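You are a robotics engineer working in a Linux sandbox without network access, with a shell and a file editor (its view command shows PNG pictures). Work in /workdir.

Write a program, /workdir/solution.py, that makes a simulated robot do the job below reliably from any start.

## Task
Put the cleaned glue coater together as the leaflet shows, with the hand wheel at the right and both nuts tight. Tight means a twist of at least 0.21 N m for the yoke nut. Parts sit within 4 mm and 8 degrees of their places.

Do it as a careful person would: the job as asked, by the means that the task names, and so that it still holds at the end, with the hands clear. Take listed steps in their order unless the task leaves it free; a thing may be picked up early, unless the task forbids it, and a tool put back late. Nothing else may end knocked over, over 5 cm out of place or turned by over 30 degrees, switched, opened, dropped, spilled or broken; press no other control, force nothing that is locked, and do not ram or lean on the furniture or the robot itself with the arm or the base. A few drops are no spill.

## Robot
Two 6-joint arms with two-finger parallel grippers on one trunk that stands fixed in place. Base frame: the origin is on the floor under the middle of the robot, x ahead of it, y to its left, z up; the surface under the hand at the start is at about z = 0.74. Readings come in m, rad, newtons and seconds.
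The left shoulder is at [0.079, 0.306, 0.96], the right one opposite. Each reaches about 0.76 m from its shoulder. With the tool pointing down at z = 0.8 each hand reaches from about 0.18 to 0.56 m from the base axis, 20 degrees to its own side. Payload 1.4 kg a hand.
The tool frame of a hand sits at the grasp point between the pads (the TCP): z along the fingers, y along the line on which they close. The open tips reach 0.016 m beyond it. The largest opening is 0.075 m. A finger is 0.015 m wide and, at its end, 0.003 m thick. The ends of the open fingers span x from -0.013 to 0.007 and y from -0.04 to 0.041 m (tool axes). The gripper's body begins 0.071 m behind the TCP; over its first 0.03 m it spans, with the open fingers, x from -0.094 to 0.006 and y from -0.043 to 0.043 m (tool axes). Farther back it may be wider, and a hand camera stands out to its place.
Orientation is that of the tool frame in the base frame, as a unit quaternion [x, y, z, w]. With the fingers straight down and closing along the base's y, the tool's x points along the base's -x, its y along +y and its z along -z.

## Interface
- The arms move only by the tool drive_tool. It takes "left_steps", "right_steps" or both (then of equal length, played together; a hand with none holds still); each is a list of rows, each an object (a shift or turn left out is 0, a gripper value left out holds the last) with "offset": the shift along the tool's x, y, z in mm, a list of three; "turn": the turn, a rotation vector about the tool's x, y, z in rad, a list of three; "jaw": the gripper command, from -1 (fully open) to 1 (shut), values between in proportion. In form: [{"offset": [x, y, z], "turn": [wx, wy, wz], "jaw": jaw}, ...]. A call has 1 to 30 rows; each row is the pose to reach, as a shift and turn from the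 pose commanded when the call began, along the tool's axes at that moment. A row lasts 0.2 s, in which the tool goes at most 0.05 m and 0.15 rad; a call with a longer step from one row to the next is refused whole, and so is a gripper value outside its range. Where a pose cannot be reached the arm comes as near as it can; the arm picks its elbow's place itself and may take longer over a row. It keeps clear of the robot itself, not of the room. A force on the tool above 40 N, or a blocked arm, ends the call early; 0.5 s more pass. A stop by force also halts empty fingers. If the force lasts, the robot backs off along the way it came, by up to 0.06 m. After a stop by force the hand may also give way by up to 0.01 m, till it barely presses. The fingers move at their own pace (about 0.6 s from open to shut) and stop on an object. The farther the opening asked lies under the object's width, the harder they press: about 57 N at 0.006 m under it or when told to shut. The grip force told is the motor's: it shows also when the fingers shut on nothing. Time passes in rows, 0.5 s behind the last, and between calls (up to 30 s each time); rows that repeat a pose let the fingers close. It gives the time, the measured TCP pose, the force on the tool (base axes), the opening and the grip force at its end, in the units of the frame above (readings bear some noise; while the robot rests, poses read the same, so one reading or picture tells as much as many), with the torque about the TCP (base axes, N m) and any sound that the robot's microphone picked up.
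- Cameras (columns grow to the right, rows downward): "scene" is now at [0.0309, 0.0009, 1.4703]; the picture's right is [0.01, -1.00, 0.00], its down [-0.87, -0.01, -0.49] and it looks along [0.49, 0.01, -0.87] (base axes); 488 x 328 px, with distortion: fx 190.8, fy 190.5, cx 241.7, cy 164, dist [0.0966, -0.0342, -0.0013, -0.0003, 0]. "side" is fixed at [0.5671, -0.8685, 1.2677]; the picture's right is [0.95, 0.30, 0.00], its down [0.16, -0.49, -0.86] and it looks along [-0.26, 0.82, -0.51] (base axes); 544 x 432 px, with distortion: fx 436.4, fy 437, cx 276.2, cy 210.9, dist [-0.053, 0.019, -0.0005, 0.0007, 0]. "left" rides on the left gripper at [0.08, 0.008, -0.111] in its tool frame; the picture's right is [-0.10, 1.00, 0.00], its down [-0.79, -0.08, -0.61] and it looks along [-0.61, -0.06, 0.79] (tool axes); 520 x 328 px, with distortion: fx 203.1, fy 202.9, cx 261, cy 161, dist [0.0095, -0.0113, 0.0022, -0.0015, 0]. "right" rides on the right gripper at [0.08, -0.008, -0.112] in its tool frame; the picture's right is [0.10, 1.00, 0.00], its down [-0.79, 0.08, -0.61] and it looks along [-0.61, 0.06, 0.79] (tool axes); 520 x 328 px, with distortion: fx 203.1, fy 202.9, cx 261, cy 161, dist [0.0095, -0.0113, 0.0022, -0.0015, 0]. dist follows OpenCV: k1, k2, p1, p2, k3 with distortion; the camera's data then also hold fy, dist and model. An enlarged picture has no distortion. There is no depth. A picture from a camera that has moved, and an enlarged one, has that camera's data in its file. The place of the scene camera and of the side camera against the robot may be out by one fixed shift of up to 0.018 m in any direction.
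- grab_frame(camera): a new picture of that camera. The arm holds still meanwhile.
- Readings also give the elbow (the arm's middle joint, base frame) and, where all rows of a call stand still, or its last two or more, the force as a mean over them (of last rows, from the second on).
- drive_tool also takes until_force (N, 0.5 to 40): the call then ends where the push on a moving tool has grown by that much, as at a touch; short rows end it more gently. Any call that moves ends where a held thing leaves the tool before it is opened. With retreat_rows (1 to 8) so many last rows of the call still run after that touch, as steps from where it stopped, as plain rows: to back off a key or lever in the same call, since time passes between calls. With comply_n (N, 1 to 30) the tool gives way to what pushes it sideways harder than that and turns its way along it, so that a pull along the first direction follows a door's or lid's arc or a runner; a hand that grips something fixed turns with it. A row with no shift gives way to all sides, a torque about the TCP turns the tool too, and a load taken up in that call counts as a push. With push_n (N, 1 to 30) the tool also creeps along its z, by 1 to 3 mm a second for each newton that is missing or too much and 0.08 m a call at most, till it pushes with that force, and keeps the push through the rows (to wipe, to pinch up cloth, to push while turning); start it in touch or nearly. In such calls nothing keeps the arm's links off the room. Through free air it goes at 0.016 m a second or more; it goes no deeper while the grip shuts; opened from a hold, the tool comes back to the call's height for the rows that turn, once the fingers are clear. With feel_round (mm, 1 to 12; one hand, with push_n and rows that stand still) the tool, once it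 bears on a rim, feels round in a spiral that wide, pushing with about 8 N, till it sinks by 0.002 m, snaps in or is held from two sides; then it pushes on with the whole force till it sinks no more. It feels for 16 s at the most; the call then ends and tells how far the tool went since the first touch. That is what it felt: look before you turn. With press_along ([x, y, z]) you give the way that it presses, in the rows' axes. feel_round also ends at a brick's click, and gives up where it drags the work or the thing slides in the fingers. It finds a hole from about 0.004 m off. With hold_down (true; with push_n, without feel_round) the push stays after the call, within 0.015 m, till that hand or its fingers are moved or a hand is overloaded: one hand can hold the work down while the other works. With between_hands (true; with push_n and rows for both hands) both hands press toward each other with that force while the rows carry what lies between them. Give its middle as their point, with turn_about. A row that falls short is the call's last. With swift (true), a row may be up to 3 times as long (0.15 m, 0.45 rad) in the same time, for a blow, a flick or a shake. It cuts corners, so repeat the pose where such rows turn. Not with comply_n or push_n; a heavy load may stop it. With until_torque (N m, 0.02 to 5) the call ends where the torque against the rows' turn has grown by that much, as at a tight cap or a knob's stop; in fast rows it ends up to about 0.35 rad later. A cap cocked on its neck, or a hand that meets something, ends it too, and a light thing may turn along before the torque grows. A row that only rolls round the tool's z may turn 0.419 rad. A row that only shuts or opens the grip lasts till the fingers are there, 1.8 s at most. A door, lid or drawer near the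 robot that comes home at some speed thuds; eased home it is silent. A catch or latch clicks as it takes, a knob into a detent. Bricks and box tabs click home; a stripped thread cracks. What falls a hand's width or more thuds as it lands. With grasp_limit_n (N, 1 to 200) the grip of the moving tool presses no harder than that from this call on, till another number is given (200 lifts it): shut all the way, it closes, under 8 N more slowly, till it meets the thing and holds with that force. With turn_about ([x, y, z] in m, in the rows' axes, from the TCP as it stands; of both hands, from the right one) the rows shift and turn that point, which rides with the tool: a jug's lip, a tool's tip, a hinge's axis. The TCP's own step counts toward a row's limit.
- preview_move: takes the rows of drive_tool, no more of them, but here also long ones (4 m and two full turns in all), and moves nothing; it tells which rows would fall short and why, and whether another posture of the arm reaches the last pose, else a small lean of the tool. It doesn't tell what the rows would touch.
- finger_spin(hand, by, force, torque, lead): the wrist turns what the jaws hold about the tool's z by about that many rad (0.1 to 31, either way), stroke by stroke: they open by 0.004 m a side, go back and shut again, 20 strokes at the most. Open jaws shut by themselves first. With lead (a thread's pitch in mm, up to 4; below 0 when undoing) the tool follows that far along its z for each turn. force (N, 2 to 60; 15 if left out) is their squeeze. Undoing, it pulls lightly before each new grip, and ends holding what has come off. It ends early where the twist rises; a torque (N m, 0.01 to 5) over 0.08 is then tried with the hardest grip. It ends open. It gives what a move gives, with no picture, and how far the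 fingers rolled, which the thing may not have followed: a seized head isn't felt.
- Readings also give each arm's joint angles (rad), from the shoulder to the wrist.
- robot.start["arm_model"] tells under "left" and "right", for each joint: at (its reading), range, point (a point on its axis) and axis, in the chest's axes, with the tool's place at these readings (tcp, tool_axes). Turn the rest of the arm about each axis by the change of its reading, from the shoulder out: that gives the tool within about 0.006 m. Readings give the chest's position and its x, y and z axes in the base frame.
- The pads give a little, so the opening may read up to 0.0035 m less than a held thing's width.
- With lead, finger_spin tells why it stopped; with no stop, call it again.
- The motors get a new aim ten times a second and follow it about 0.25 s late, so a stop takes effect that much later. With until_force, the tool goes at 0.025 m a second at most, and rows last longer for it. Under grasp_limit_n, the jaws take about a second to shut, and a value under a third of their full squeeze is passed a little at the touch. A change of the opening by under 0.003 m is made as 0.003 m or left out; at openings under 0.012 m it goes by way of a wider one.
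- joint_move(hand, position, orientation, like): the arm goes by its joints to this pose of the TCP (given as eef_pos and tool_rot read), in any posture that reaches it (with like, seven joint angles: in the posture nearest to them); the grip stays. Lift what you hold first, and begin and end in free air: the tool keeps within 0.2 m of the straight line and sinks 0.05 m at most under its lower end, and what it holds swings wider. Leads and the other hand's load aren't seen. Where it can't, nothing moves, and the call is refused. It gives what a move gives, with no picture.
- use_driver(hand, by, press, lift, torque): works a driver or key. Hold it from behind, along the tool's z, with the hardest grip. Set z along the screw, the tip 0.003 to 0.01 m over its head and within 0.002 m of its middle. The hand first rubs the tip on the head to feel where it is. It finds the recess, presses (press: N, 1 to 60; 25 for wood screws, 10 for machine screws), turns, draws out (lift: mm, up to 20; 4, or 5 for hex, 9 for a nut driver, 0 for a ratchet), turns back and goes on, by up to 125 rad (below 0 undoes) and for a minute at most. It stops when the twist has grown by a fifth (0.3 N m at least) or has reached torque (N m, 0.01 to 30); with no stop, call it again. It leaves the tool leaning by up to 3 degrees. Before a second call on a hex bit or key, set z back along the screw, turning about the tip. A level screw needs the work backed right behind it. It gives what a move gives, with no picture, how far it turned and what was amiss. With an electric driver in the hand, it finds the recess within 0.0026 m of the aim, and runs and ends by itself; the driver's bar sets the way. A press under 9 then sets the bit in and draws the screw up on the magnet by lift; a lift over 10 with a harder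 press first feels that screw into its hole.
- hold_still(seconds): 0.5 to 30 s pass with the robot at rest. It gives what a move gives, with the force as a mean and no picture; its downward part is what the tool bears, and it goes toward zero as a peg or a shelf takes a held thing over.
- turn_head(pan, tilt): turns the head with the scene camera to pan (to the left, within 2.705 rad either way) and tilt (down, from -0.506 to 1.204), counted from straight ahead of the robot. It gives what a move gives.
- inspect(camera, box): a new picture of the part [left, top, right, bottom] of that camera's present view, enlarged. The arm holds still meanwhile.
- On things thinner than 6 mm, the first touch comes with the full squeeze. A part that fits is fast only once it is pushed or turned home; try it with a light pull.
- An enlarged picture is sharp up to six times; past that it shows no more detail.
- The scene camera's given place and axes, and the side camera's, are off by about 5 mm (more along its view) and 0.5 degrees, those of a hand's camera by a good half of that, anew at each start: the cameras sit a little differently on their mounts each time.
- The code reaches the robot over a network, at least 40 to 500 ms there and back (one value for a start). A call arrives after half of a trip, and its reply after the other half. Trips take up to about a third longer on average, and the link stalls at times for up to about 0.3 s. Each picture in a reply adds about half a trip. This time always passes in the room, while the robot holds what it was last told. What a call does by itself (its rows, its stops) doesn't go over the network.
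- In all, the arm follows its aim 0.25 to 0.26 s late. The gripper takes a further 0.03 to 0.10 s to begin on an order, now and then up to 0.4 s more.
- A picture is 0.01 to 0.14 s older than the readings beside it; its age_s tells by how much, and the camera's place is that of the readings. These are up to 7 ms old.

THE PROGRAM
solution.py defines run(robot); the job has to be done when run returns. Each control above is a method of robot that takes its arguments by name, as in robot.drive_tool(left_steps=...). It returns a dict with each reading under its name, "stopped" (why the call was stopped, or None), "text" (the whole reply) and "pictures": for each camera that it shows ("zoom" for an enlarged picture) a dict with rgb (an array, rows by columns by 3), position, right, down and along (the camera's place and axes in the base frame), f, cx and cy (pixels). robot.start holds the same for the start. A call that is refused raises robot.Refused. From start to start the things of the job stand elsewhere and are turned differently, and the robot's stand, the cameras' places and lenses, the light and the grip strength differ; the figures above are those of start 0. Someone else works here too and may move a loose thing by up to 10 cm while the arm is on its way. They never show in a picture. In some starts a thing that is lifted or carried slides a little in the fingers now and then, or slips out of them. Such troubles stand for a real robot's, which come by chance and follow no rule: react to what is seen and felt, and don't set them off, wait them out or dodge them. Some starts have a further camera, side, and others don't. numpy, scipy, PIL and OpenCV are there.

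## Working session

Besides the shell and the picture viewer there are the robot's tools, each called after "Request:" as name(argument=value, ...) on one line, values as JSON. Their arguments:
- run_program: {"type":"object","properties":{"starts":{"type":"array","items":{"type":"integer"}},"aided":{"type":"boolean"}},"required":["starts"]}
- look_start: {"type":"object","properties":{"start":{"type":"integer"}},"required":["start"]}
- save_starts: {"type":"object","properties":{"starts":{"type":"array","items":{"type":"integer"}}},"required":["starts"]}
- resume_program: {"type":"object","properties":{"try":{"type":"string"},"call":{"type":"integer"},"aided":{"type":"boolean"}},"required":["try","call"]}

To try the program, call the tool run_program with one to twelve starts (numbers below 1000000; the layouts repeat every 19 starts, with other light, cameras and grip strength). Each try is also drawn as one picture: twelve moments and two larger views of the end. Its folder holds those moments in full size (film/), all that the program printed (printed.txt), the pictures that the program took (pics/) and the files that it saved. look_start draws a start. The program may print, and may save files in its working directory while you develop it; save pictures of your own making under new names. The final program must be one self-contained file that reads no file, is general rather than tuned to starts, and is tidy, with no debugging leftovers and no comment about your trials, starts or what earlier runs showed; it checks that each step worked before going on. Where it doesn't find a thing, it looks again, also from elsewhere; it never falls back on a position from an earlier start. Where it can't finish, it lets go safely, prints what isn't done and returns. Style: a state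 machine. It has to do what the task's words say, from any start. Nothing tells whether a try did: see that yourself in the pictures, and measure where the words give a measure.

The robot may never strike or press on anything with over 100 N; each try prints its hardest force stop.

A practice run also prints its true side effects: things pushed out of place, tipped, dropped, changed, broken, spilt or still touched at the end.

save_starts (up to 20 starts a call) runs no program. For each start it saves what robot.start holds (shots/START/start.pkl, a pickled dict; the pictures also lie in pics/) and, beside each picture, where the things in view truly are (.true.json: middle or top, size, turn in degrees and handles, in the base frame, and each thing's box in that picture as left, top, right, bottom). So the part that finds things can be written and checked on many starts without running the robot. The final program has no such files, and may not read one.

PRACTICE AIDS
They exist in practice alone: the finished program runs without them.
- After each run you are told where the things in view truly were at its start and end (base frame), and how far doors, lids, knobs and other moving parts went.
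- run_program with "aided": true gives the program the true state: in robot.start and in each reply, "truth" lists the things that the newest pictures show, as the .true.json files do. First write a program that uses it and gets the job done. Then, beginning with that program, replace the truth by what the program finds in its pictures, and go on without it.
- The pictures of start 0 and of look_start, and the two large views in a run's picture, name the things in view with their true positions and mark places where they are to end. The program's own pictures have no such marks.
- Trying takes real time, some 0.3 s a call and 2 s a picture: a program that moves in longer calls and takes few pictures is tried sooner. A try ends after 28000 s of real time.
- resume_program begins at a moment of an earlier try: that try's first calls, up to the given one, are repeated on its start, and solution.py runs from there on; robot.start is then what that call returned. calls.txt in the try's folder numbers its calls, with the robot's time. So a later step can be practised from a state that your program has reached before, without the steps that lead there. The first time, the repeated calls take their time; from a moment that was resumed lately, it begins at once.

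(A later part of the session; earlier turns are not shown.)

```bash
cd /workdir && cat src/b_parts.py
```

```text
# ---------------------------------------------------------------- the gripper

TIP = 16 * MM
WIDEST = 75 * MM
FINGER_LEVELS = ((16, -6, 5.5, 0.2, 2.9), (-9.4, -24.8, 5.5, 0.3, 7.2), (-34, -47.2, 6, 2, 16.6),
                 (-52, -74, 7, 2, 25), (-56, -95, 7, 2, 26), (-71, -95, 7, 0, 27))
FINGER = [slab(FINGER_LEVELS[k:k + 2]) for k in range(5)]
PALM = [box(-85, 0, -43, 43, -71, -61), box(-96, 8, -45, 45, -90, -71),
        box(-96, -70, -19, 19, -116, -90), box(-20, 80, -14, 14, -132, -116),
        lathe(((-195, 32), (-90, 32)), (-44, 0), 12),
        np.array([(87 + x, y, -122 + z) for x, z in ring(20, 4) for y in (-23, 23)])]
FINGER_ENDS = {s: Shape([p * (1, s, 1) for p in FINGER[:2]], spacing=1) for s in (-1, 1)}
FINGER_SCREENS = {s: Shape([p * (1, s, 1) for p in FINGER], spacing=50) for s in (-1, 1)}
PALM_SCREEN = Shape(PALM[:2], spacing=50)


class Field:
    """How far each point round a solid lies from it, looked up in a grid."""

    FAR = 25 * MM

    def __init__(self, pieces, cell):
        self.cell = cell
        corners = np.vstack(pieces) * MM
        self.low = corners.min(0) - self.FAR
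        size = np.ceil((corners.max(0) + self.FAR - self.low) / cell).astype(int)
        self.grid = np.full(size, self.FAR, np.float32)
        for piece in pieces:
            solid = Shape([piece], spacing=50)
            first = ((solid.low - self.FAR - self.low) / cell).astype(int)
            last = np.minimum(((solid.high + self.FAR - self.low) / cell).astype(int), size)
            x, y, z = np.ix_(*(self.low[k] + (np.arange(first[k], last[k]) + 0.5) * cell for k in range(3)))
            part = self.grid[tuple(map(slice, first, last))]
            beyond = np.maximum(np.maximum(abs(x - np.clip(x, solid.low[0], solid.high[0])),
                                           abs(y - np.clip(y, solid.low[1], solid.high[1]))),
                                abs(z - np.clip(z, solid.low[2], solid.high[2])))
            beyond[beyond == 0] = -1
            for a, b, c, d in solid.planes:
                np.maximum(beyond, a * x + b * y + c * z + d, out=beyond)
            np.minimum(part, beyond, out=part)
        self.grid[[0, -1]] = self.grid[:, [0, -1]] = self.grid[:, :, [0, -1]] = self.FAR

    def __call__(self, x, y, z):
        index = [np.clip(((v - low) / self.cell).astype(np.int32), 0, n - 1)
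                 for v, low, n in zip((x, y, z), self.low, self.grid.shape)]
        return self.grid[index[0], index[1], index[2]]


FINGER_FIELD, PALM_FIELD = Field(FINGER, 1 * MM), Field(PALM, 2 * MM)
FINGER_CORNERS, PALM_CORNERS = np.vstack(FINGER) * MM, np.vstack(PALM) * MM


def gripper_clearance(tools, gaps, points):
    """For each tool pose and opening, how far the gripper stays from the points."""
    gaps = np.broadcast_to(gaps, len(tools))
    least = np.full(len(tools), Field.FAR)
    chunk = max(1, 400000 // max(len(points), 1))
    for k in range(0, len(tools) if len(points) else 0, chunk):
        back = inv(tools[k:k + chunk]).astype(np.float32)
        x, y, z = np.moveaxis(back[:, :3, :3] @ points.T.astype(np.float32) + back[:, :3, 3:], 1, 0)
        finger = FINGER_FIELD(x, np.abs(y) - gaps[k:k + chunk, None].astype(np.float32) / 2, z)
        least[k:k + chunk] = np.minimum(finger, PALM_FIELD(x, y, z)).min(1)
    return least


def gripper_corners(tools, gaps):
    """The corners of the gripper for each tool pose and opening."""
    half = np.broadcast_to(gaps, len(tools))[:, None, None] / 2 * EY
    fingers = FINGER_CORNERS + half
    local = np.concatenate([fingers, fingers * (1, -1, 1), PALM_CORNERS + 0 * half], 1)
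    return local @ np.swapaxes(tools[:, :3, :3], 1, 2) + tools[:, None, :3, 3]


def gripper_screens(tool, gap, swell=1.2 * MM):
    """The gripper as something that hides things from a camera."""
    fingers = [(FINGER_SCREENS[s], tool @ pose(s * gap / 2 * EY), swell) for s in (-1, 1)]
    return fingers + [(PALM_SCREEN, tool, swell)]


# ---------------------------------------------------------------- the parts
# Each part has the frame's axes when it is in place: x along the rollers
# toward the hand wheel, y toward the back, z up.

SIDES = (-1, 1)
POST_X, STUD_Y, POST_TOP, STUD_TOP, SOCKET_Y, SOCKET_TOP = 78, 22, 124, 149.8, -54, 28.3


def frame_shape():
    rounded, sharp = [box(-100, 100, -80.3, 44.2, 2.9, 14.5)], []
    for s in SIDES:
        rounded.append(box(72 * s, 84 * s, -32, 32, 14.5, 28.2))
        for t in SIDES:
            rounded.append(box(72 * s, 84 * s, 12.2 * t, 32 * t, 28.2, POST_TOP))
            radius, top = (3.85, STUD_TOP) if s == t else (3.55, 136)
            sharp.append(lathe(((POST_TOP, radius), (top - 2, radius), (top, 2.5)),
                               (POST_X * s, STUD_Y * t), 20))
        sharp += [box(-30, 30, 30 * s, 31.5 * s, 14.5, 18.7), box(60.5 * s, 61.8 * s, -14.5, 14.5, 14.5, 18.7),
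                  box(20.3 * s, 24.5 * s, SOCKET_Y - 16.6, SOCKET_Y + 16.6, 14.5, SOCKET_TOP),
                  box(-20.3, 20.3, SOCKET_Y + 12.4 * s, SOCKET_Y + 16.6 * s, 14.5, SOCKET_TOP)]
    return Shape(rounded + sharp, spacing=2, rounding=[1.8] * len(rounded) + [0] * len(sharp))


def grooved(solid_z, groove_z, radius=5.4):
    """A bearing's body between two levels, with a half-round groove at the second."""
    a = np.linspace(-np.pi / 2, np.pi / 2, 7)
    y, z = radius * np.sin(a), groove_z + np.sign(solid_z - groove_z) * radius * np.cos(a)
    return [box(-10, 10, radius * s, 11.7 * s, solid_z, groove_z) for s in SIDES] + [
        np.array([(x, y[k], level) for x in (-10, 10) for k in (i, i + 1) for level in (solid_z, z[k])])
        for i in range(6)]


def flanges(z0, z1):
    return [box(6.65 * s, 10 * s, 11.7 * t, 16 * t, z0, z1) for s in SIDES for t in SIDES]


def roller(half, right_end):
    return ([shaft(-half, half, 20, 48), shaft(-94, -67.1, 5, 20), shaft(67.1, right_end, 5, 20)]
            + [shaft(half * s, 67.1 * s, 7.35, 20) for s in SIDES])


def trough_shape():
    def outline(inset, z):
        bend = (55.2, 24.5) + ring(3.3 - inset, 8)[:3]
        flat = np.vstack([bend, bend[::-1] * (-1, 1), -bend, bend[::-1] * (1, -1)])
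        return np.c_[flat, np.full(len(flat), z)]

    loops = [outline(inset, z) for inset in (0, 1.25) for z in (-9.6, 11)]
    walls = [np.vstack([loop[[k - 1, k]] for loop in loops]) for k in range(12)]
    return Shape([np.vstack([outline(0, -10.6), loops[0]])] + walls, spacing=2)


def yoke_shape():
    holes = [(rim(4.4, 4 * u, (POST_X * s, STUD_Y * t)), u * EZ) for s in SIDES for t in SIDES for u in SIDES]
    ends = [box(64.7 * s, 91 * s, -34, 34, -4, 4) for s in SIDES]
    return Shape([box(-64.7, 64.7, -14.2, 14.2, -4, 4)] + ends, holes)


def turns(axis, count):
    return [turn(axis, 2 * np.pi * k / count) for k in range(count)]


def with_flip(alike, axis):
    return alike + [S @ turn(axis, np.pi) for S in alike]


class Hold:
    """Two opposite faces that the fingers can close on (mm).

    anchors lie midway between the faces; depths say how far along the fingers
    an anchor may lie; cants are the angles by which the fingers may be askew
    about the part's x.
    """

    def __init__(self, axis, width, anchors, depths, worth=0.0, area=110, cants=(0,), spare=9):
        self.axis, self.width, self.anchors = axis, width * MM, np.array(anchors, float) * MM
        self.depths, self.worth, self.area = np.array(depths) * MM, worth, area * MM ** 2
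        self.cants, self.spare = np.array(cants) * DEG, spare * MM


class Kind:
    """A sort of part: its shape, its symmetry, how it may be held and how it may lie.

    colour gives its tones against those of a mat, and how far they may differ; raised
    is how high its stands hold it (mm).
    """

    def __init__(self, name, shape, alike, holds, downs=(), mass=0.03, colour=None, raised=0):
        self.name, self.shape, self.alike, self.holds = name, shape, np.array(alike), holds
        self.mass, self.colour, self.raised = mass, colour, raised * MM
        self.axis = unit(rotvec(self.alike[1])).round() if len(alike) > 30 else None
        self.rests = [pose(R=swing(down, -EZ)) for down in [-EZ, *downs]]
        self.stances = []
        for T in (spin @ rest for rest in self.rests for spin in turns(EZ, 36)):
            if all(angle_between(self.nearest(T, other), other) > 6 * DEG for other in self.stances):
                self.stances.append(T)
        self.cloud = shape.skin(4 * MM)
        self._grips = None

    @property
    def grips(self):
        if self._grips is None:
            self._grips = Grips(self)
        return self._grips

    def lowest(self, T):
        return float(apply(T, self.shape.corners)[:, 2].min())

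    def nearest(self, T, other):
        """Of the poses that look like T, the one turned most like the other."""
        return max(T @ self.alike, key=lambda A: np.sum(A[:3, :3] * other[:3, :3]))

    def twins(self, T):
        """The poses, turned over from T, that fill about the same room and yet differ."""
        poses = [T]
        for axis in np.eye(3):
            flipped = T @ about(self.cloud.mean(0), rot(np.pi * axis))
            if all(angle_between(self.nearest(flipped, other), other) > 1 for other in poses):
                poses.append(flipped)
        return poses[1:]


def along_x(reach, step, y=0, z=0):
    return [(x, y, z) for x in range(-reach, reach + 1, step)]


def bearing_holds(levels, height, middle=0):
    depths = (4, 9, 12, 15, 18)
    return [Hold(EX, 20, [(0, y, z) for z in levels for y in (-6, 0, 6)], depths, area=150),
            Hold(EY, 32, [(8.3 * s, 0, z) for z in levels for s in SIDES], (6, 9, 12, 14), -0.8, 80),
            Hold(EZ, height, [(0, 11 * s, middle) for s in SIDES], (4, 9, 13), -0.4, 100)]


FRAME = Kind("frame", frame_shape(), [np.eye(4)],
             [Hold(EX, 49, [(0, SOCKET_Y, 22.3)], (10, 12, 14), area=150),
              Hold(EX, 12, [(POST_X * s, 23 * t, 40) for s in SIDES for t in SIDES], (4, 9), area=200)], mass=0)
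TROUGH = Kind("trough", trough_shape(), turns(EZ, 2),
              [Hold(EY, 55.6, along_x(45, 9, z=4), (7, 11), area=160),
               Hold(EY, 1.5, along_x(30, 15, 27.2, 5), (9, 12), -0.4, 140),
               Hold(EX, 1.5, [(57.9, 0, 5)], (9, 12), -0.6, 140)], [EZ], 0.1, (-0.27, -0.12, -0.15, 0.35, 0.09, 0.12))
LOWER = Kind("lower bearing", Shape(grooved(-8, 8) + flanges(-8, 8), spacing=1), turns(EZ, 2),
             bearing_holds([0], 16), [EZ, EX, EY], 0.06, (-0.2, 0.26, 0.52, 0.55, 0.17, 0.26))
MIDDLE = Kind("middle bearing", Shape(grooved(0, 21) + grooved(0, -21) + flanges(-21, 21), spacing=1),
              with_flip(turns(EZ, 2), EX), bearing_holds([0, 12], 42), [EX, EY],
              colour=(0.3, -0.1, -0.09, 0.4, 0.07, 0.09))
UPPER = Kind("upper bearing", Shape(grooved(3.4, -12.5) + flanges(-12.5, 3.4)
                                    + [lathe(((3.4, 3.5), (10.4, 3.5), (12.5, 2.55)), sides=20)], spacing=1),
             turns(EZ, 2), bearing_holds([-4.5], 16, -4.5), [EX, EY, (0, 0.58, 0.81), (0.81, 0, 0.58)],
             colour=(-0.6, -0.15, -0.2, 0.42, 0.08, 0.1))
SLEEVE = Kind("sleeve", Shape([lathe(((-10, 8), (10, 8)))], [(rim(3.9, 10 * s), s * EZ) for s in SIDES], 1),
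              with_flip(turns(EZ, 36), EX),
              [Hold(EY, 16, [(0, 0, z) for z in (-4, 0, 4)], (2, 6, 9, 12), area=90, spare=7),
               Hold(EZ, 20, [(0, 0, 0)], (6, 10), -0.6, 80)], [EX], 0.01, (-0.35, -0.72, -0.88, 0.5, 0.22, 0.24))
NUT = Kind("nut", Shape([lathe(((-2.1, 15), (8, 15)), sides=12), lathe(((-8, 8.3), (-2.1, 8.3)), sides=24)],
                        [(rim(4.2, 8 * s), s * EZ) for s in SIDES], 1), turns(EZ, 36),
           [Hold(EY, 29.4, [(0, 0, 3)], (4, 7, 10, 12), area=50)], [EZ, (0.67, 0, -0.74)], 0.06,
           (0.15, 0.09, 0.55, 0.6, 0.17, 0.38))
STEEL = Kind("steel roller", Shape(roller(52.3, 106) + [shaft(106, 116, 23.6, 48)], spacing=2), turns(EX, 36),
             [Hold(EY, 40, along_x(40, 10), (10,), area=80, spare=10)], mass=0.5,
             colour=(-0.2, -0.13, -0.17, 0.35, 0.08, 0.1), raised=4.4)
RUBBER = Kind("rubber roller", Shape(roller(53.7, 94), spacing=2), with_flip(turns(EX, 36), EZ),
              [Hold(EY, 40, along_x(40, 10), (4, 9), spare=10)], mass=0.25,
              colour=(-0.4, 0.85, 0.3, 0.4, 0.3, 0.2), raised=8)
YOKE = Kind("yoke", yoke_shape(), with_flip(turns(EZ, 2), EX),
            [Hold(EY, 28.4, along_x(40, 20), (8, 11, 14, 15.2), area=100, cants=(-24, -16, -8, 0, 8, 16, 24)),
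             Hold(EX, 26.3, [(77.85, 25, 0)], (8, 11, 14), -0.8, 90)], mass=0.15,
            colour=(0, 0.15, 0.92, 0.4, 0.1, 0.2), raised=8)
FEED = Kind("feed table", Shape([box(-50, 50, -22, 22, 21.1, 24.5), box(-19.8, 19.8, -11.8, 11.8, -24.5, 21.1)],
                                spacing=2), turns(EZ, 2),
            [Hold(EY, 44, along_x(30, 15, z=22.8), (3, 7, 10), -0.2, 50, (-16, -8, 0, 8, 16)),
             Hold(EX, 39.6, [(0, 0, z) for z in (-12, -3, 6, 13)], (6, 11), area=150),
             Hold(EY, 23.6, [(8, 0, z) for z in (-12, -3, 6)], (6, 11), area=150),
             Hold(EZ, 3.4, [(38, -14, 22.8), (38, 14, 22.8), (38, 0, 22.8)], (6,), -0.8, 150)],
            [EZ, (0.835, 0, -0.55), (0, 0.976, -0.218)], 0.1, (0.15, -0.14, -0.17, 0.35, 0.08, 0.11))
LARGE_PARTS, SMALL_PARTS = (RUBBER, YOKE, STEEL, TROUGH, FEED), (SLEEVE, MIDDLE, UPPER, NUT, LOWER)
FORKS = Shape([box(73 * s, 83 * s, -14, 14, -28, 6) for s in SIDES], spacing=4).skin(4 * MM)
STANDS = {STEEL: FORKS, RUBBER: FORKS, YOKE: Shape([box(-60, 60, -8, 8, -12, -4)], spacing=4).skin(4 * MM)}


class Grips:
    """All ways to hold a kind of part: tool poses in the part's axes, and their worth."""

    def __init__(self, kind):
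        found = [self._on(kind, hold) for hold in kind.holds]
        G, width, spare, worth = (np.concatenate(column) for column in zip(*found))
        probe = np.sin(np.arange(16.0)).reshape(4, 4) * (1, 1, 1, 30)
        marks = np.einsum("sij,njk,ik->sn", kind.alike, G, probe).min(0)
        keep = np.unique(marks.round(6), return_index=True)[1]
        keep = keep[gripper_clearance(G[keep], width[keep] + 8 * MM, kind.cloud) > 2.4 * MM]
        self.G, self.width, self.worth = G[keep], width[keep], worth[keep]
        self.opening = np.minimum(self.width + 2 * spare[keep], WIDEST)

    @staticmethod
    def _on(kind, hold):
        u, v = np.roll(hold.axis, 1), np.roll(hold.axis, 2)
        steps = np.arange(-26, 26.1, 1.3) * MM
        a = np.arange(72)[:, None] * 5 * DEG
        rows = []
        for anchor, sign, cant in itertools.product(hold.anchors, SIDES, hold.cants):
            face = anchor + (steps[:, None, None] * u + steps[:, None] * v).reshape(-1, 3)
            for side in SIDES:
                face = face[kind.shape.clearance(face + side * (hold.width / 2 - 0.6 * MM) * hold.axis) <= 0]
            z = np.cos(a) * u + np.sin(a) * v
            y = np.tile(sign * hold.axis, (len(z), 1))
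            axes = np.stack([np.cross(y, z), y, z], 2)
            sunk = hold.width / 2 * abs(np.tan(cant))
            for depth in hold.depths:
                local = (face - anchor) @ axes + (-1.5 * MM, 0, depth)
                behind = TIP - local[..., 2]
                pad = ((behind > 0.5 * MM) & (behind < 28 * MM) & (local[..., 0] < 5.5 * MM)
                       & (local[..., 0] > -6 * MM - 0.73 * behind))
                count = pad.sum(1)
                middle = (pad @ face) / np.maximum(count, 1)[:, None]
                lever = np.linalg.norm(np.cross(middle, hold.axis), axis=1)
                cover = np.minimum(count * (1.3 * MM) ** 2 / hold.area, 1)
                worth = (hold.worth - 2 * (1 - cover) - lever * (10 + 60 * kind.mass)
                         - (0.3 + 1.5 * abs(cant)) * (cant != 0))
                G = np.tile(np.eye(4), (len(z), 1, 1))
                G[:, :3, :3] = rot(cant * EX) @ axes
                G[:, :3, 3] = anchor - G[:, :3, :3] @ (-1.5 * MM, 0, depth - sunk)
                good = (cover > 0.45) & ((cant == 0) | (np.abs(z[:, 0]) < 0.8))
                rows.append((G[good], worth[good]))
        G, worth = (np.concatenate(column) for column in zip(*rows))
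        return G, np.full(len(G), hold.width), np.full(len(G), hold.spare), worth
```

```bash
cd /workdir && cat src/g_measure.py
```

```text
# ---------------------------------------------------------------- measuring with a hand's camera

ALONE = np.eye(4)


def extent(shape, T):
    """The corners of the box round a placed shape."""
    return apply(T, box(*np.c_[shape.low, shape.high].ravel()))


def slid(view, shape, guesses, span, screens, grain=None):
    """Each guess and where it matches best up to span m sideways, the best first; and how fine that is."""
    scale = view.f / norm(view.eye - guesses[0][:3, 3])
    grain = max(grain or min(shape.radius / 22, 2 * MM), 1 / scale)
    outlines = view.outlines(round(scale * grain * 2) / 2)
    matches = [(*outlines.best(view, shape, T, span, screens), T) for T in guesses]
    return [match[1:] for match in sorted(matches, key=lambda m: -m[0])], grain


def locate(view, shape, guesses, span, spread, screens=(), grain=None, tried=3):
    """The best fit of a shape that lies up to span m sideways from one of the guessed poses."""
    matches, grain = slid(view, shape, guesses, span, screens, grain)
    return max((fit([view], [(shape, ALONE)], T, spread, 3 * grain, screens) for T, _ in matches[:tried]),
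               key=lambda f: f.score)


def grounded(bench, kind, T, eye):
    """The pose, moved along the ray from an eye, in which a part touches the table or a mat."""
    ray = unit(T[:3, 3] - eye)
    for share in (1, 1, 0.5):
        T = shifted(T, ray * share * bench.height_of(kind, T) / max(-ray[2], 0.2))
    return T


def identify(view, bench, kind, place, span, screens, tried=6):
    """The best fit of a part that lies in any stance, also on the edge of a mat, near a place."""
    around = place + np.c_[ring(min(kind.shape.radius + 0.3 * span, 0.06), 16), np.zeros(16)]
    rise, leans = (bench.ground(around) - TABLE_Z) / MAT_HEIGHT, [np.eye(3)]
    if 0 < rise.sum() < 16 and not kind.raised:
        across = np.cross(unit(rise @ (around - place)), EZ)
        leans += [rot(across * share * min(MAT_HEIGHT / kind.shape.radius, 0.55)) for share in (0.45, 0.9)]
    guesses = [grounded(bench, kind, pose(place, lean) @ stance, view.eye)
               for lean, stance in itertools.product(leans, kind.stances)]
    matches, grain = slid(view, kind.shape, guesses, span, screens)
    tilt = min(0.1 * (1 if len(leans) > 1 else 0.3), 2 * MM / kind.shape.radius)
    known = prior((5 * MM, 5 * MM, 1.5 * MM), (tilt, tilt, 8 * DEG))
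    starts = [grounded(bench, kind, pose(T[:3, 3], guess[:3, :3]), view.eye) for T, guess in matches[:tried]]
    return max((fit([view], [(kind.shape, ALONE)], T, known, 3 * grain, screens) for T in starts),
               key=lambda f: f.score)


def finger_shift(sights):
    """How far fingers, seen at several openings, stand from where the camera's stated place has them."""
    def settle(shift):
        for reach in np.array([2, 1.3, 0.9, 0.7, 0.7]) * MM:
            information, pull, score = np.eye(3) / (2.5 * MM) ** 2, -shift / (2.5 * MM) ** 2, 0.0
            for (view, gap), s in itertools.product(sights, SIDES):
                wide = reach * view.f / 0.14
                edges = Edges(view, FINGER_ENDS[s], pose(shift + s * gap / 2 * EY), most=None)
                offsets, firm = edges.search(view, wide)
                firm = firm / (1 + (2 * offsets / wide) ** 2) ** 2
                offset = np.take_along_axis(offsets, firm.argmax(1)[:, None], 1)[:, 0]
                near_tip = FINGER_ENDS[s].points[edges.index, 2] > -33 * MM
                weight, slopes = edges.weight / 12 * firm.max(1) * edges.outline * near_tip, edges.rate
                information, pull = information + slopes.T * weight @ slopes, pull + slopes.T * weight @ offset
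                score += weight.sum()
            shift = shift + np.linalg.solve(information, pull)
        return score, shift

    down = sights[0][0].T[:3, 1]
    starts = [(a * EY + b * down) * 2.2 * MM for a in range(-3, 4) for b in range(-2, 3, 2)]
    return max(map(settle, starts), key=lambda found: found[0])[1]


def find_mount(arm):
    """Measures where the camera sits on the gripper, by the outline of the fingers."""
    sights = []
    for opening in (20 * MM, 55 * MM):
        arm.set_jaws(opening)
        tips = box(-30, 6, -opening / MM / 2 - 8, opening / MM / 2 + 8, -20, 16) * MM
        view = arm.look(apply(arm.tool, tips), 5 * MM)
        view.T, view.screens = arm.read_mount, []
        sights.append((view, opening))
    arm.mount = shifted(arm.read_mount, -finger_shift(sights))


def at_tool(spread, frame, tool):
    """The covariance of a tool pose that is known from a sight of the frame."""
    carry = np.eye(6)
    carry[:3, 3:] = np.cross(tool[:3, 3] - frame[:3, 3], np.eye(3))
    return carry @ (spread + np.diag(np.r_[[0.3 * MM] * 3, [0.08 * DEG] * 3] ** 2)) @ carry.T


def lookouts(arm, bench, count=160):
    """Safe postures of all sorts from which the hand's camera sees the whole frame."""
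    random = np.random.default_rng(0)
    corners = extent(FRAME.shape, bench.frame.T)
    tree, middle = cKDTree(bench.cloud()[::4]), corners.mean(0)
    postures = []
    for q in random.uniform((-0.7, -0.2, 0.8, -0.2, 0.9, -1.8), (1.2, 1.1, 2.5, 1.45, 2.25, 1.8), (12000, 6)):
        tool = arm.linkage.read_tool(q)
        if not (0.84 < tool[2, 3] < 1.04 and 0.22 < tool[0, 3] < middle[0] and tool[2, 2] < -0.55
                and -0.45 < arm.linkage.side * tool[1, 3] < 0.1):
            continue
        arm.camera.T = tool @ arm.mount
        body = gripper_corners(tool[None], WIDEST)[0]
        if (0.18 < norm(arm.camera.eye - middle) < 0.46 and body[:, 2].min() > TABLE_Z + 0.1
                and arm.camera.within(arm.camera.project(corners)[0], 0).mean() > 0.8
                and tree.query(body)[0].min() > 0.07
                and not PALM_SCREEN.hides(apply(inv(tool), middle[None]), arm.mount[:3, 3], 0.01)[0]):
            postures.append(q)
        if len(postures) == count:
            break
    return postures


def calibrate(arm, bench, sights=7):
    """Learns an arm's errors from sights of the frame out of the most telling postures."""
    frame, linkage = bench.frame.T, arm.linkage
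    linkage.error, linkage.sightings = 0 * linkage.error, []
    postures = lookouts(arm, bench)
    gains = []
    for q in postures:
        slopes, tool = linkage.sensitivity(q), linkage.tool(q)
        gains.append(slopes.T @ np.linalg.solve(at_tool(np.diag([3e-7] * 3 + [3e-6] * 3), frame, tool), slopes))
    known = np.eye(len(linkage.error))
    for _ in range(min(sights + 6, len(postures))):
        seen = len(linkage.sightings)
        worth = np.linalg.slogdet(known + np.array(gains))[1]
        if seen < 2:
            worth += 300 * np.minimum([linkage.tool(q)[2, 3] for q in postures], 0.98)
        q, gain = postures.pop(worth.argmax()), gains.pop(worth.argmax())
        try:
            arm.follow(arm.route(bench, q, 25 * MM if seen > 1 else 60 * MM))
        except NoWay:
            continue
        if arm.mount is arm.read_mount:
            find_mount(arm)
            arm.set_jaws(WIDEST)
        span = (0.055, 0.035, 0.025, 0.015)[min(seen, 3)]
        view = arm.look(extent(FRAME.shape, frame), span / 2)
        middle = apply(frame, 0.06 * EZ)
        ray = unit(middle - view.eye)
        guesses = [shifted(about(middle, rot(ray * roll * span * 0.8)) @ frame, ray * far * span * 0.35)
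                   for roll in range(-2, 3) for far in (-1, 0, 1)]
        found = locate(view, FRAME.shape, guesses, span, prior(0.03, 0.1))
        found = max(found, fit([view], [(FRAME.shape, ALONE)], found.T, prior(0.03, 0.1), 10 * MM), key=lambda f: f.score)
        note("calibrate", arm.hand, seen, found.share, mm(step_between(frame, found.T)))
        if found.share > 0.42:
            tool = frame @ inv(found.T) @ arm.tool
            linkage.learn(arm.q, tool, at_tool(np.linalg.inv(found.information), frame, tool))
            known += gain
        if len(linkage.sightings) == sights:
            return
    if len(linkage.sightings) < 4:
        raise Trouble(f"the {arm.hand} hand's camera does not find the frame")


def screens_near(bench, thing):
    """The known things near a thing, which may hide it."""
    near = [t for t in bench.things if t is not thing
            and norm(t.place - thing.place) < t.kind.shape.radius + thing.kind.shape.radius + 0.05]
    return [(t.kind.shape, t.T, 0.8 * MM) for t in near]


def sight_frame(arm, bench, views, spread):
    """Corrects the arm's pose and its views by where the frame shows; tells whether it showed."""
    views.append(arm.look(extent(FRAME.shape, bench.frame.T), 0))
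    T, screens, fits = bench.frame.T, screens_near(bench, bench.frame), []
    bodies = [body for body in bench.assembly() if body[0] in (FRAME.shape, YOKE.shape)]
    screens = [s for s in screens if all(s[0] is not shape for shape, _ in bodies)]
    for wide in (spread, 3.5 * MM, 6 * MM):
        fits.append(fit(views, bodies, T, prior(wide, wide / 0.25), 3 * wide, screens))
        if fits[-1].share > 0.56:
            break
    found = max(fits, key=lambda f: f.score)
    note("frame", found.share, mm(step_between(T, found.T)))
    if found.share < 0.43:
        return False
    motion = T @ inv(found.T)
    arm.linkage.drift = motion @ arm.linkage.drift
    for view in views:
        view.carry(motion)
    return True


def find_frame(arm, bench):
    """Measures the frame anew after it has been moved."""
    for attempt in range(3):
        view = arm.look(extent(FRAME.shape, bench.frame.T), 15 * MM)
        guesses = [bench.frame.T @ turn(EZ, a * 3 * DEG) for a in range(-3, 4)]
        found = locate(view, FRAME.shape, guesses, 25 * MM, prior((0.02, 0.02, 0.004), (0.01, 0.01, 0.1)),
                       screens_near(bench, bench.frame))
        note("find frame", found.share, mm(step_between(bench.frame.T, found.T)))
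        if found.share > 0.45:
            return bench.move_frame(found.T)
        for q in lookouts(arm, bench, attempt + 1)[-1:]:
            arm.follow(arm.route(bench, q))
    raise Lost("the frame is not found")


def or_twin(views, kind, found, screens):
    """A part's fit, or that of the part turned over if it shows clearly better."""
    twins = [fit(views, [(kind.shape, ALONE)], T, prior(4 * MM, 3 * DEG), 6 * MM, screens) for T in kind.twins(found.T)]
    return max([found, *twins], key=lambda f: f.score + 0.07 * found.expected * (f is found))


def measure_loose(arm, bench, thing):
    """The pose of the thing in front of the open fingers."""
    kind, screens, known = thing.kind, screens_near(bench, thing), prior(4 * MM, 3 * DEG)
    views, bodies, found = [arm.look(extent(kind.shape, thing.T), 12 * MM)], [(kind.shape, ALONE)], None
    if kind is not FRAME and bench.in_frame(thing.T) and sight_frame(arm, bench, views, 2 * MM):
        found = fit(views[:1], bodies, thing.T, prior(1 * MM, 1.5 * DEG), 3 * MM, screens)
    if not found or found.share < 0.45:
        found = max(locate(views[0], kind.shape, [thing.T], 12 * MM, known, screens),
                    fit(views[:1], bodies, thing.T, known, 8 * MM, screens), key=lambda f: f.score)
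    if kind is not FRAME:
        found = or_twin(views[:1], kind, found, screens)
        if found.share < 0.52:
            other = recognise([arm.look(extent(kind.shape, thing.T), 35 * MM)], bench, thing, 35 * MM)
            found = other if other.share > found.share + 0.1 else found
    note("take", kind.name, found.share, mm(step_between(thing.T, found.T)))
    if found.share < 0.38:
        raise Lost(f"the {kind.name} is not where it was", thing)
    return kind.nearest(found.T, thing.T)


def measure_grip(arm, bench, view, spread):
    """Fits the held part between the fingers, where it may have slid; tells whether it showed."""
    held, tool = arm.held, arm.tool
    held.T, shape, screens = arm.load, held.kind.shape, screens_near(bench, held)

    def loose(by):
        return prior((by, 0.4 * MM, by), (1.2 * DEG, by / 0.025, 1.2 * DEG), tool)

    found = fit([view], [(shape, ALONE)], held.T, loose(spread), 3 * spread, screens)
    if found.share < 0.62:
        slid = [tool @ turn(EY, a * 7 * DEG) @ arm.grip for a in range(-3, 4)]
        other = locate(view, shape, slid, 8 * MM, loose(3 * MM), screens)
        if other.share > found.share + 0.06 and abs((inv(tool) @ other.T - arm.grip)[1, 3]) < 2 * MM:
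            found = other
    note("grip", found.share, found.expected, mm(step_between(arm.grip, inv(tool) @ found.T)))
    if found.share > 0.4 and found.found > 150:
        arm.grip, held.T = inv(tool) @ found.T, found.T
    return found.share > 0.3


def find_in_seat(arm, bench, thing, seat):
    """Where a part that was let go in its seat shows from two or three sides, or None."""
    shape, frame = thing.kind.shape, bench.frame.T
    thing.T = frame @ seat.home(inv(frame) @ thing.T)
    guesses = [shifted(thing.T, h * EZ) for h in np.arange(0, seat.mouth + 8 * MM, 5 * MM)]
    views, best, screens = [], None, screens_near(bench, thing)
    for _ in tour(arm, bench, thing, 5):
        pair = [arm.look(extent(shape, thing.T), 10 * MM)]
        if not sight_frame(arm, bench, pair, 2 * MM):
            continue
        views.append(pair[0])
        if len(views) > 1:
            known = prior(3 * MM, 4 * DEG)
            best = or_twin(views, thing.kind, fit(views, [(shape, ALONE)], thing.T, known, 6 * MM, screens), screens)
            if best.share < 0.6:
                views.append(pair[1])
                starts = [locate(view, shape, guesses, 4 * MM, known, screens).T for view in (views[0], *pair)]
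                best = max([best] + [fit(views, [(shape, ALONE)], T, known, 3 * MM, screens) for T in starts],
                           key=lambda f: f.share * (f.found > 100))
            note("CHECK", thing.kind.name, best.share, best.expected, mm(step_between(inv(frame) @ thing.T, inv(frame) @ best.T)), seat.off(inv(frame) @ best.T))
            if len(views) > 3 or best.share > 0.45 and seat.off(inv(frame) @ best.T) < 1:
                break
    return best.T if best and best.share > 0.4 else None


def recognise(views, bench, thing, span):
    """The best fit of a loose part that may lie in another stance, up to span m from where it was."""
    kind, screens = thing.kind, screens_near(bench, thing)
    starts = [identify(view, bench, kind, thing.place, span, screens).T for view in views] + [thing.T]
    found = max((fit(views, [(kind.shape, ALONE)], T, prior(4 * MM, 3 * DEG), 6 * MM, screens) for T in starts),
                key=lambda f: f.score if f.found > 100 else -np.inf)
    found = or_twin(views, kind, found, screens)
    note("recognise", kind.name, found.share, found.found, mm(step_between(thing.T, kind.nearest(found.T, thing.T))))
    return found


def tour(arm, bench, thing, count):
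    """Takes the hand's camera to one vantage on a thing after the other."""
    for tool in itertools.islice(vantages(arm, bench, thing), count):
        try:
            arm.travel(bench, tool)
        except NoWay:
            continue
        yield


def vantages(arm, bench, thing):
    """Safe tool poses from which the hand's camera sees a thing, the best first and then unlike ones."""
    axes = np.array([rot(EZ * bearing) @ rot(EY * (np.pi - tilt)) @ rot(EZ * roll)
                     for bearing in np.arange(-120, 121, 30) * DEG for tilt in np.arange(5, 70, 15) * DEG
                     for roll in np.arange(-90, 91, 30) * DEG])
    tools = np.concatenate([backed(np.array([pose(thing.place, R) for R in axes]), d) for d in (0.08, 0.13, 0.2)])
    tools = tools[arm.linkage.slack(arm.linkage.joints(tools)) > 0.12]
    if len(tools):
        apart, above = bench.clearance(arm.linkage, tools, WIDEST, bench.cloud())
        tools = tools[np.minimum(apart, above) > 0.023]
    eyes = (tools @ arm.mount)[:, :3, 3]
    points = thing.cloud[::max(1, len(thing.cloud) // 40)]
    others = [(shape, inv(T)) for shape, T, _ in screens_near(bench, thing)]
    merit = -2 * np.linalg.norm(eyes - thing.place, axis=1)
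    for k, eye in enumerate(eyes):
        hidden = [shape.hides(apply(back, points), apply(back, eye)) for shape, back in others]
        merit[k] -= np.mean(np.any(hidden, axis=0))
    ways = unit(eyes - thing.place)
    while np.isfinite(merit).any():
        best = merit.argmax()
        merit[ways @ ways[best] > np.cos(20 * DEG)] = -np.inf
        merit -= 0.6 * np.maximum(ways @ ways[best], 0.4)
        yield tools[best]
```

```bash
cd /workdir && cat src/h_survey.py; sed -n 550,563p runs/030_start31/notes.txt; sed -n '/^870 /,$p' runs/030_start31/notes.txt | head -60
```

```text
# ---------------------------------------------------------------- the head camera

WORK_AREA = Shape([box(200, 800, -620, 700, 740, 760)], spacing=500)


def panorama(robot, camera, points, zoom):
    """One picture of these points, put together from enlarged ones."""
    pixels = camera.project(points)[0]
    low, high = (np.clip(p, 0, camera.size) for p in (pixels.min(0) - 4, pixels.max(0) + 4))
    tile = np.round(camera.size / zoom)
    counts = np.ceil((high - low) / (tile - 3)).astype(int)
    start = np.clip((low + high - counts * (tile - 3)) / 2, 0, None)
    views = []
    for k in itertools.product(*map(range, counts)):
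        corner = np.minimum(start + np.array(k) * (tile - 3), camera.size - tile)
        reply = robot.inspect(camera="scene", box=[int(v) for v in np.r_[corner, corner + tile]])
        views.append(View(reply["pictures"]["zoom"]))
    f = camera.f * zoom
    low = np.min([-v.centre / v.f * f for v in views], 0)
    high = np.max([(v.size - v.centre) / v.f * f for v in views], 0)
    size = tuple((high - low).astype(int))
    total, weight = np.zeros((*size[::-1], 3), np.float32), np.zeros(size[::-1], np.float32)
    for view in views:
        warp = np.c_[np.eye(2) * f / view.f, -low - view.centre * f / view.f]
        inner = np.pad(np.ones(view.size[::-1] - 4, np.float32), 2)
        share = cv2.warpAffine(cv2.distanceTransform(inner.astype(np.uint8), cv2.DIST_C, 3), warp, size)
        total += cv2.warpAffine(view.rgb, warp, size, borderMode=cv2.BORDER_REPLICATE) * share[..., None]
        weight += share
    rgb = (total / np.maximum(weight, 1e-6)[..., None]).astype(np.uint8)
    rgb = cv2.inpaint(rgb, (weight == 0).astype(np.uint8), 1, cv2.INPAINT_TELEA)
    return View({"rgb": rgb, "f": f, "cx": -low[0], "cy": -low[1]}, views[0].T)


def from_above(view):
    """The level of the mats in a view, as a far camera straight above would see it."""
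    level, size = TABLE_Z + MAT_HEIGHT, np.array([720, 400])
    top = View({"rgb": np.zeros((*size[::-1], 3), np.uint8), "f": 5000, "cx": size[0] / 2, "cy": size[1] / 2},
               pose((0.52, 0.03, level + 10), np.c_[-EY, -EX, -EZ]))
    grid = np.stack(np.meshgrid(*map(np.arange, size)), -1)
    pixels = view.project(top.on_level(grid, level))[0].astype(np.float32)
    top.rgb = cv2.remap(cv2.GaussianBlur(view.rgb, (0, 0), 0.8), pixels, None, cv2.INTER_LINEAR,
                        borderMode=cv2.BORDER_REPLICATE)
    return top


def silhouette(view, shape, T):
    """Which pixels of a view a placed shape covers."""
    mask = np.zeros(view.size[::-1], np.uint8)
    for piece in shape.pieces:
        pixels, depth = view.project(apply(T, piece))
        if depth.min() > 0.01:
            cv2.fillConvexPoly(mask, cv2.convexHull(np.round(pixels).astype(np.int32)), 1)
    return mask


def disc(radius):
    return cv2.getStructuringElement(cv2.MORPH_ELLIPSE, (2 * int(radius) + 1,) * 2)


def greenish(colours):
    return (colours[..., 1] < -0.3) & (colours[..., 2] > 0.9 * colours[..., 1])


def level(T, z=TABLE_Z):
    """The upright pose at a height that is nearest to a pose."""
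    return pose(np.r_[T[:2, 3], z], rot(EZ * yaw_of(T)))


def spot_frame(view, bodies):
    """The best fit of the frame, with the parts in it, to one of the largest green things in the work area."""
    area = silhouette(view, WORK_AREA, ALONE) > 0
    colours = view.tones() - np.median(view.tones()[area], 0)
    count, _, stats, middles = cv2.connectedComponentsWithStats(
        cv2.morphologyEx((area & greenish(colours)).astype(np.uint8), cv2.MORPH_OPEN, disc(2)))
    known = prior(0.015, (0.01, 0.01, 0.1))
    for blob in np.argsort(-stats[1:, cv2.CC_STAT_AREA])[:3] + 1:
        middle = pose(view.on_level(middles[blob], TABLE_Z + 0.025) - 0.025 * EZ)
        guesses = [middle @ spin @ pose(0.018 * EY) for spin in turns(EZ, 60)]
        matches = slid(view, FRAME.shape, guesses, 0.06, (), 3 * MM)[0]
        found = max((fit([view], bodies, T, known, 9 * MM) for T, _ in matches[:6]), key=lambda f: f.score)
        note("spot frame", found.share, found.T[:3, 3], yaw_of(found.T) / DEG)
        if found.share > 0.48:
            return found.T
    return None


def spot_mats(view, frame):
    """The poses of the mats on either side of the frame."""
    top, mats = from_above(view), []
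    for side in SIDES:
        guesses = [pose((0.48, 0.05 + 0.3 * side, TABLE_Z), rot(EZ * a * DEG)) for a in np.arange(-24, 24.1, 1.5)]
        T = max((top.outlines(2).best(top, MAT, T, 0.2, most=220) for T in guesses), key=lambda s: s[0])[1]
        found = fit([view], [(MAT, ALONE)], level(T), prior((0.01, 0.01, 0.002), (0.004, 0.004, 0.03)), 10 * MM,
                    [(FRAME.shape, frame, 0)])
        note("mat", found.share, found.T[:3, 3], yaw_of(found.T) / DEG)
        if found.share > 0.15:
            mats.append(level(found.T))
    return mats


class Scan:
    """A view of the bench, its colours against those of the mats, and where it shows more than wood."""

    SURE = 0.85

    def __init__(self, view, bench):
        self.view, self.bench = view, bench
        self.scale = view.f / norm(view.eye - view.on_level(view.centre, TABLE_Z))
        blank = np.zeros(view.size[::-1], np.uint8)
        free = sum((silhouette(view, shape, T) for shape, T, _ in view.screens), blank) == 0
        on_mat = np.minimum(sum((silhouette(view, MAT, T) for T in bench.mats), blank), 1)
        regions = [free & (self.grown(mask, 6 * MM) > 0) for mask in (on_mat, 1 - on_mat)]
        beside = regions[1] & (self.grown(on_mat, 20 * MM) > 0)
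        tones = view.tones()
        woods = usual = [np.median(tones[m if m.sum() > 500 else free], 0) for m in (regions[0], beside)]
        for _ in range(4):
            apart = [np.where(region, self.contrast(tones - wood), 9) for region, wood in zip(regions, woods)]
            weights = [(a < 1.5).astype(np.float32) for a in apart]
            woods = [(self.spread(tones * w[..., None]) + 0.03 * wood) / (self.spread(w)[..., None] + 0.03)
                     for w, wood in zip(weights, usual)]
        self.colours, on_frame = tones - usual[0], silhouette(view, FRAME.shape, bench.frame.T)
        self.odd = np.clip(1.25 * (np.minimum(*apart) - 1), 0, 1) * free
        self.odd *= 1 - self.grown(on_frame, 3 * MM) * self.grown(greenish(self.colours).astype(np.uint8), 2 * MM)
        self.unknown = (free & (silhouette(view, WORK_AREA, ALONE) > 0)).astype(np.uint8)
        slopes = sum(cv2.Sobel(tones, cv2.CV_32F, *way) ** 2 for way in ((1, 0), (0, 1))).sum(2)
        self.crisp = slopes / (slopes + 0.3)
        self.covered, self.tried = 1 - free.astype(np.uint8), []
        for thing in bench.things[1:]:
            self.explain(thing)
        self.on_frame = self.grown(on_frame, 2.5 * MM)
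        bulk = (self.odd > 0.3) * (1 - (on_mat | self.on_frame | self.covered))
        bulk = cv2.morphologyEx(bulk, cv2.MORPH_CLOSE, disc(4))
        core = 1 - self.grown(1 - bulk, 42 * MM)
        self.bulk = self.grown(core, 42 * MM) | self.grown(core, 60 * MM) * bulk
        self.unknown *= 1 - self.grown(self.bulk, 3 * MM)

    @staticmethod
    def contrast(d):
        return np.hypot(np.hypot(d[..., 1] / 0.065, d[..., 2] / 0.085), np.maximum(d[..., 0] / 0.3, -d[..., 0] / 0.6))

    def grown(self, mask, by):
        """A mask, widened by about so many m."""
        return (cv2.distanceTransform(1 - mask, cv2.DIST_L2, 5) <= by * self.scale).astype(np.uint8)

    def spread(self, picture, by=35 * MM):
        """A picture, blurred over about so many m."""
        small = cv2.resize(picture, None, fx=0.25, fy=0.25, interpolation=cv2.INTER_AREA)
        return cv2.resize(cv2.GaussianBlur(small, (0, 0), by * self.scale / 4), picture.shape[1::-1])

    def explain(self, thing):
        cover = silhouette(self.view, thing.kind.shape, thing.T)
        self.covered |= cover
        self.unknown *= 1 - self.grown(cover, 2.5 * MM)

    def table_edge(self):
        """The line (normal and offset) along which the wood ends toward the robot."""
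        y, best = np.arange(-0.35, 0.45, 0.01), []
        near = np.mean([T[0, 3] for T in self.bench.mats or [self.bench.frame.T]]) + MAT.low[0]
        for angle, x in itertools.product(np.arange(-25, 25.1, 1) * DEG, near + np.arange(-0.13, 0.02, 0.004)):
            line = np.c_[x - y * np.tan(angle), y, np.full(len(y), TABLE_Z)]
            pixels = self.view.project(line + np.array([-24, -16, -8, 4, 12, 20])[:, None, None] * MM * EX)[0]
            cols, rows = np.moveaxis(np.clip(pixels, 0, self.view.size - 1).astype(int), -1, 0)
            odd = self.odd[rows, cols].mean(1)
            best.append((odd[:3].sum() - odd[3:].sum(), np.cos(angle), np.sin(angle), -(x + 0.014) * np.cos(angle)))
        return np.array(max(best)[1:])

    def walls(self):
        """Points on upright walls that rise from the foot of every large thing that is no part."""
        rows, cols = np.nonzero(self.bulk[:-1, ::4] > (self.bulk | self.covered | self.on_frame)[1:, ::4])
        feet = self.view.on_level(np.c_[4 * cols, rows], TABLE_Z)
        feet = feet[(self.bench.inside(feet) > 0.2) & (feet[:, 0] < 0.9) & (np.abs(feet[:, 1]) < 0.9)]
        return (feet + np.arange(0, 0.3, 0.008)[:, None, None] * EZ).reshape(-1, 3)

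    def candidates(self, kind, count):
        """The things of a kind that show best where nothing known stands, with their merit."""
        view, bench = self.view, self.bench
        colour, spread = np.reshape(kind.colour, (2, 3)).astype(np.float32)
        like = (0.2 + 0.8 * self.odd) / (1 + (((self.colours - colour) / spread) ** 2).sum(2) / 8) ** 2
        like *= 1 - 0.5 * self.on_frame
        size = np.sort(kind.shape.high - kind.shape.low)[1]
        heat = self.spread(like * self.unknown, 0.3 * size) * self.spread(self.crisp * self.unknown, 0.4 * size) ** 0.7
        screens, found = [(t.kind.shape, t.T, 0.8 * MM) for t in bench.things], []
        while len(found) < count + 3 and sum(merit > self.SURE for merit, _ in found) < count and heat.max() > 0.01:
            row, col = np.unravel_index(heat.argmax(), heat.shape)
            cv2.circle(heat, (int(col), int(row)), int(0.6 * size * self.scale) + 1, 0, -1)
            place = view.on_level((col, row), TABLE_Z + MAT_HEIGHT + 0.5 * size)
            if bench.inside(place) < 0 or any(k is kind and norm(p - place) < 0.5 * size for k, p in self.tried):
                continue
            self.tried.append((kind, place))
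            best = identify(view, bench, kind, place, max(0.8 * kind.shape.radius, 0.014),
                            [s for s in screens if norm(s[1][:3, 3] - place) < 0.25])
            cover = silhouette(view, kind.shape, best.T)
            if cover.any() and all(norm(t.place - best.T[:3, 3]) > 0.6 * size for _, t in found):
                around = self.grown(cover, 0.15 * size + 2 * MM)
                spill = (self.odd * self.unknown)[around > self.grown(cover, 2 * MM)].mean()
                likeness = like[cover > 0].mean()
                missed = sum(t.kind is kind and norm(t.place - best.T[:3, 3]) < size for t in bench.misses)
                merit = best.share + min(0.5 * likeness, 1.8 * likeness - 0.26) - 0.5 * spill - 0.15 * missed
                found.append((merit, Thing(kind, best.T)))
                note("  candidate", kind.name, merit, best.share, likeness, spill, best.T[:3, 3])
                heat *= 1 - around
        return found

    def add_missing(self):
        """Puts on the bench every part that is missing from it and shows in this view."""
        bench = self.bench
        for kinds in (LARGE_PARTS, SMALL_PARTS):
            found = []
            for least in (self.SURE, 0.72, 0.55):
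                found += [f for kind in kinds if bench.lacks(kind) for f in self.candidates(kind, bench.lacks(kind))]
                for merit, thing in sorted(found, key=lambda f: -f[0]):
                    if merit > least and bench.lacks(thing.kind):
                        if self.covered[silhouette(self.view, thing.kind.shape, thing.T) > 0].mean() < 0.45:
                            bench.things.append(thing)
                            self.explain(thing)
                            note("found", thing.kind.name, merit, thing.place)


class Head:
    """The camera on the head; fix is the motion that makes up for the error of its stated place."""

    GAZES = ((0.03, 1.0), (0.25, 1.15), (-0.2, 0.85))

    def __init__(self, robot):
        self.robot, self.camera, self.fix = robot, None, np.eye(4)

    def look(self, points):
        view = panorama(self.robot, self.camera, points, 5)
        view.carry(self.fix)
        return view

    def survey(self):
        """All that the head sees of the bench."""
        for pan, tilt in self.GAZES:
            self.robot.turn_head(pan=pan, tilt=tilt)
            self.camera, self.fix = View(self.robot.grab_frame(camera="scene")["pictures"]["scene"]), np.eye(4)
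            view = self.look(WORK_AREA.corners)
            T = spot_frame(view, [(FRAME.shape, ALONE)])
            if T is not None:
                self.fix = level(T) @ inv(T)
                view.carry(self.fix)
                return map_bench(view, level(T))
        raise Trouble("the frame is not found")


def map_bench(view, frame):
    bench = Bench(Thing(FRAME, frame))
    bench.mats = spot_mats(view, frame)
    scan = Scan(view, bench)
    bench.front = scan.table_edge()
    scan.add_missing()
    bench.fixtures = np.vstack([scan.walls()] + [apply(T, PEGS) for T in bench.mats if T[1, 3] < frame[1, 3]]
                               + [apply(t.T, STANDS[t.kind]) for t in bench.things if t.kind in STANDS])
    return bench


def follow_frame(view, bench):
    """Takes over where the frame shows in a view of the head; tells whether it has moved."""
    T, bodies = bench.frame.T, bench.assembly()
    found = fit([view], bodies, T, prior((0.01, 0.01, 0.001), (0.004, 0.004, 0.05)), 15 * MM)
    note("follow frame", found.share, mm(step_between(T, found.T)))
    seen = found.T if found.share > 0.48 else spot_frame(view, bodies)
    if seen is None or norm((seen - T)[:2, 3]) < 6 * MM and angle_between(level(seen), T) < 2 * DEG:
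        return False
    bench.move_frame(level(seen))
    return True


def review(view, bench):
    """Forgets the loose parts that do not show where they were, and looks for all that are missing."""
    for thing in bench.loose():
        shape = thing.kind.shape
        screens = [(t.kind.shape, t.T, 0.8 * MM) for t in bench.things if t is not thing]
        found = fit([view], [(shape, ALONE)], thing.T, prior(2 * MM, 2 * DEG), 5 * MM, screens)
        if found.share < 0.42 and found.expected > 0.3 * Edges(view, shape, thing.T).weight.sum():
            note("forget", thing.kind.name, found.share, thing.place)
            bench.things.remove(thing)
    Scan(view, bench).add_missing()
838 follow frame 0.69 [-1.4  0.8  0.2  0.   0.3 -0.3]
838   candidate nut 0.5 0.33 0.67 0.34 [0.623 0.354 0.761]
838   candidate nut 0.5 0.34 0.68 0.35 [0.626 0.303 0.761]
838   candidate nut 0.57 0.35 0.65 0.2 [0.622 0.376 0.76 ]
838   candidate nut 0.44 0.29 0.41 0.09 [0.472 0.423 0.76 ]
838   candidate nut 0.64 0.41 0.66 0.19 [0.627 0.289 0.76 ]
838   candidate nut 0.46 0.32 0.39 0.12 [0.553 0.428 0.76 ]
838   candidate nut 0.49 0.33 0.69 0.36 [0.624 0.342 0.76 ]
838   candidate nut 0.37 0.25 0.34 0.09 [0.483 0.265 0.76 ]
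838   candidate nut 0.64 0.41 0.66 0.19 [0.627 0.289 0.76 ]
838   candidate nut 0.28 0.21 0.25 0.11 [0.546 0.269 0.76 ]
838   candidate nut 0.49 0.32 0.69 0.36 [0.624 0.344 0.76 ]
838   candidate nut 0.41 0.23 0.44 0.08 [0.471 0.419 0.761]
838 found nut 0.64 [0.627 0.289 0.76 ]
```

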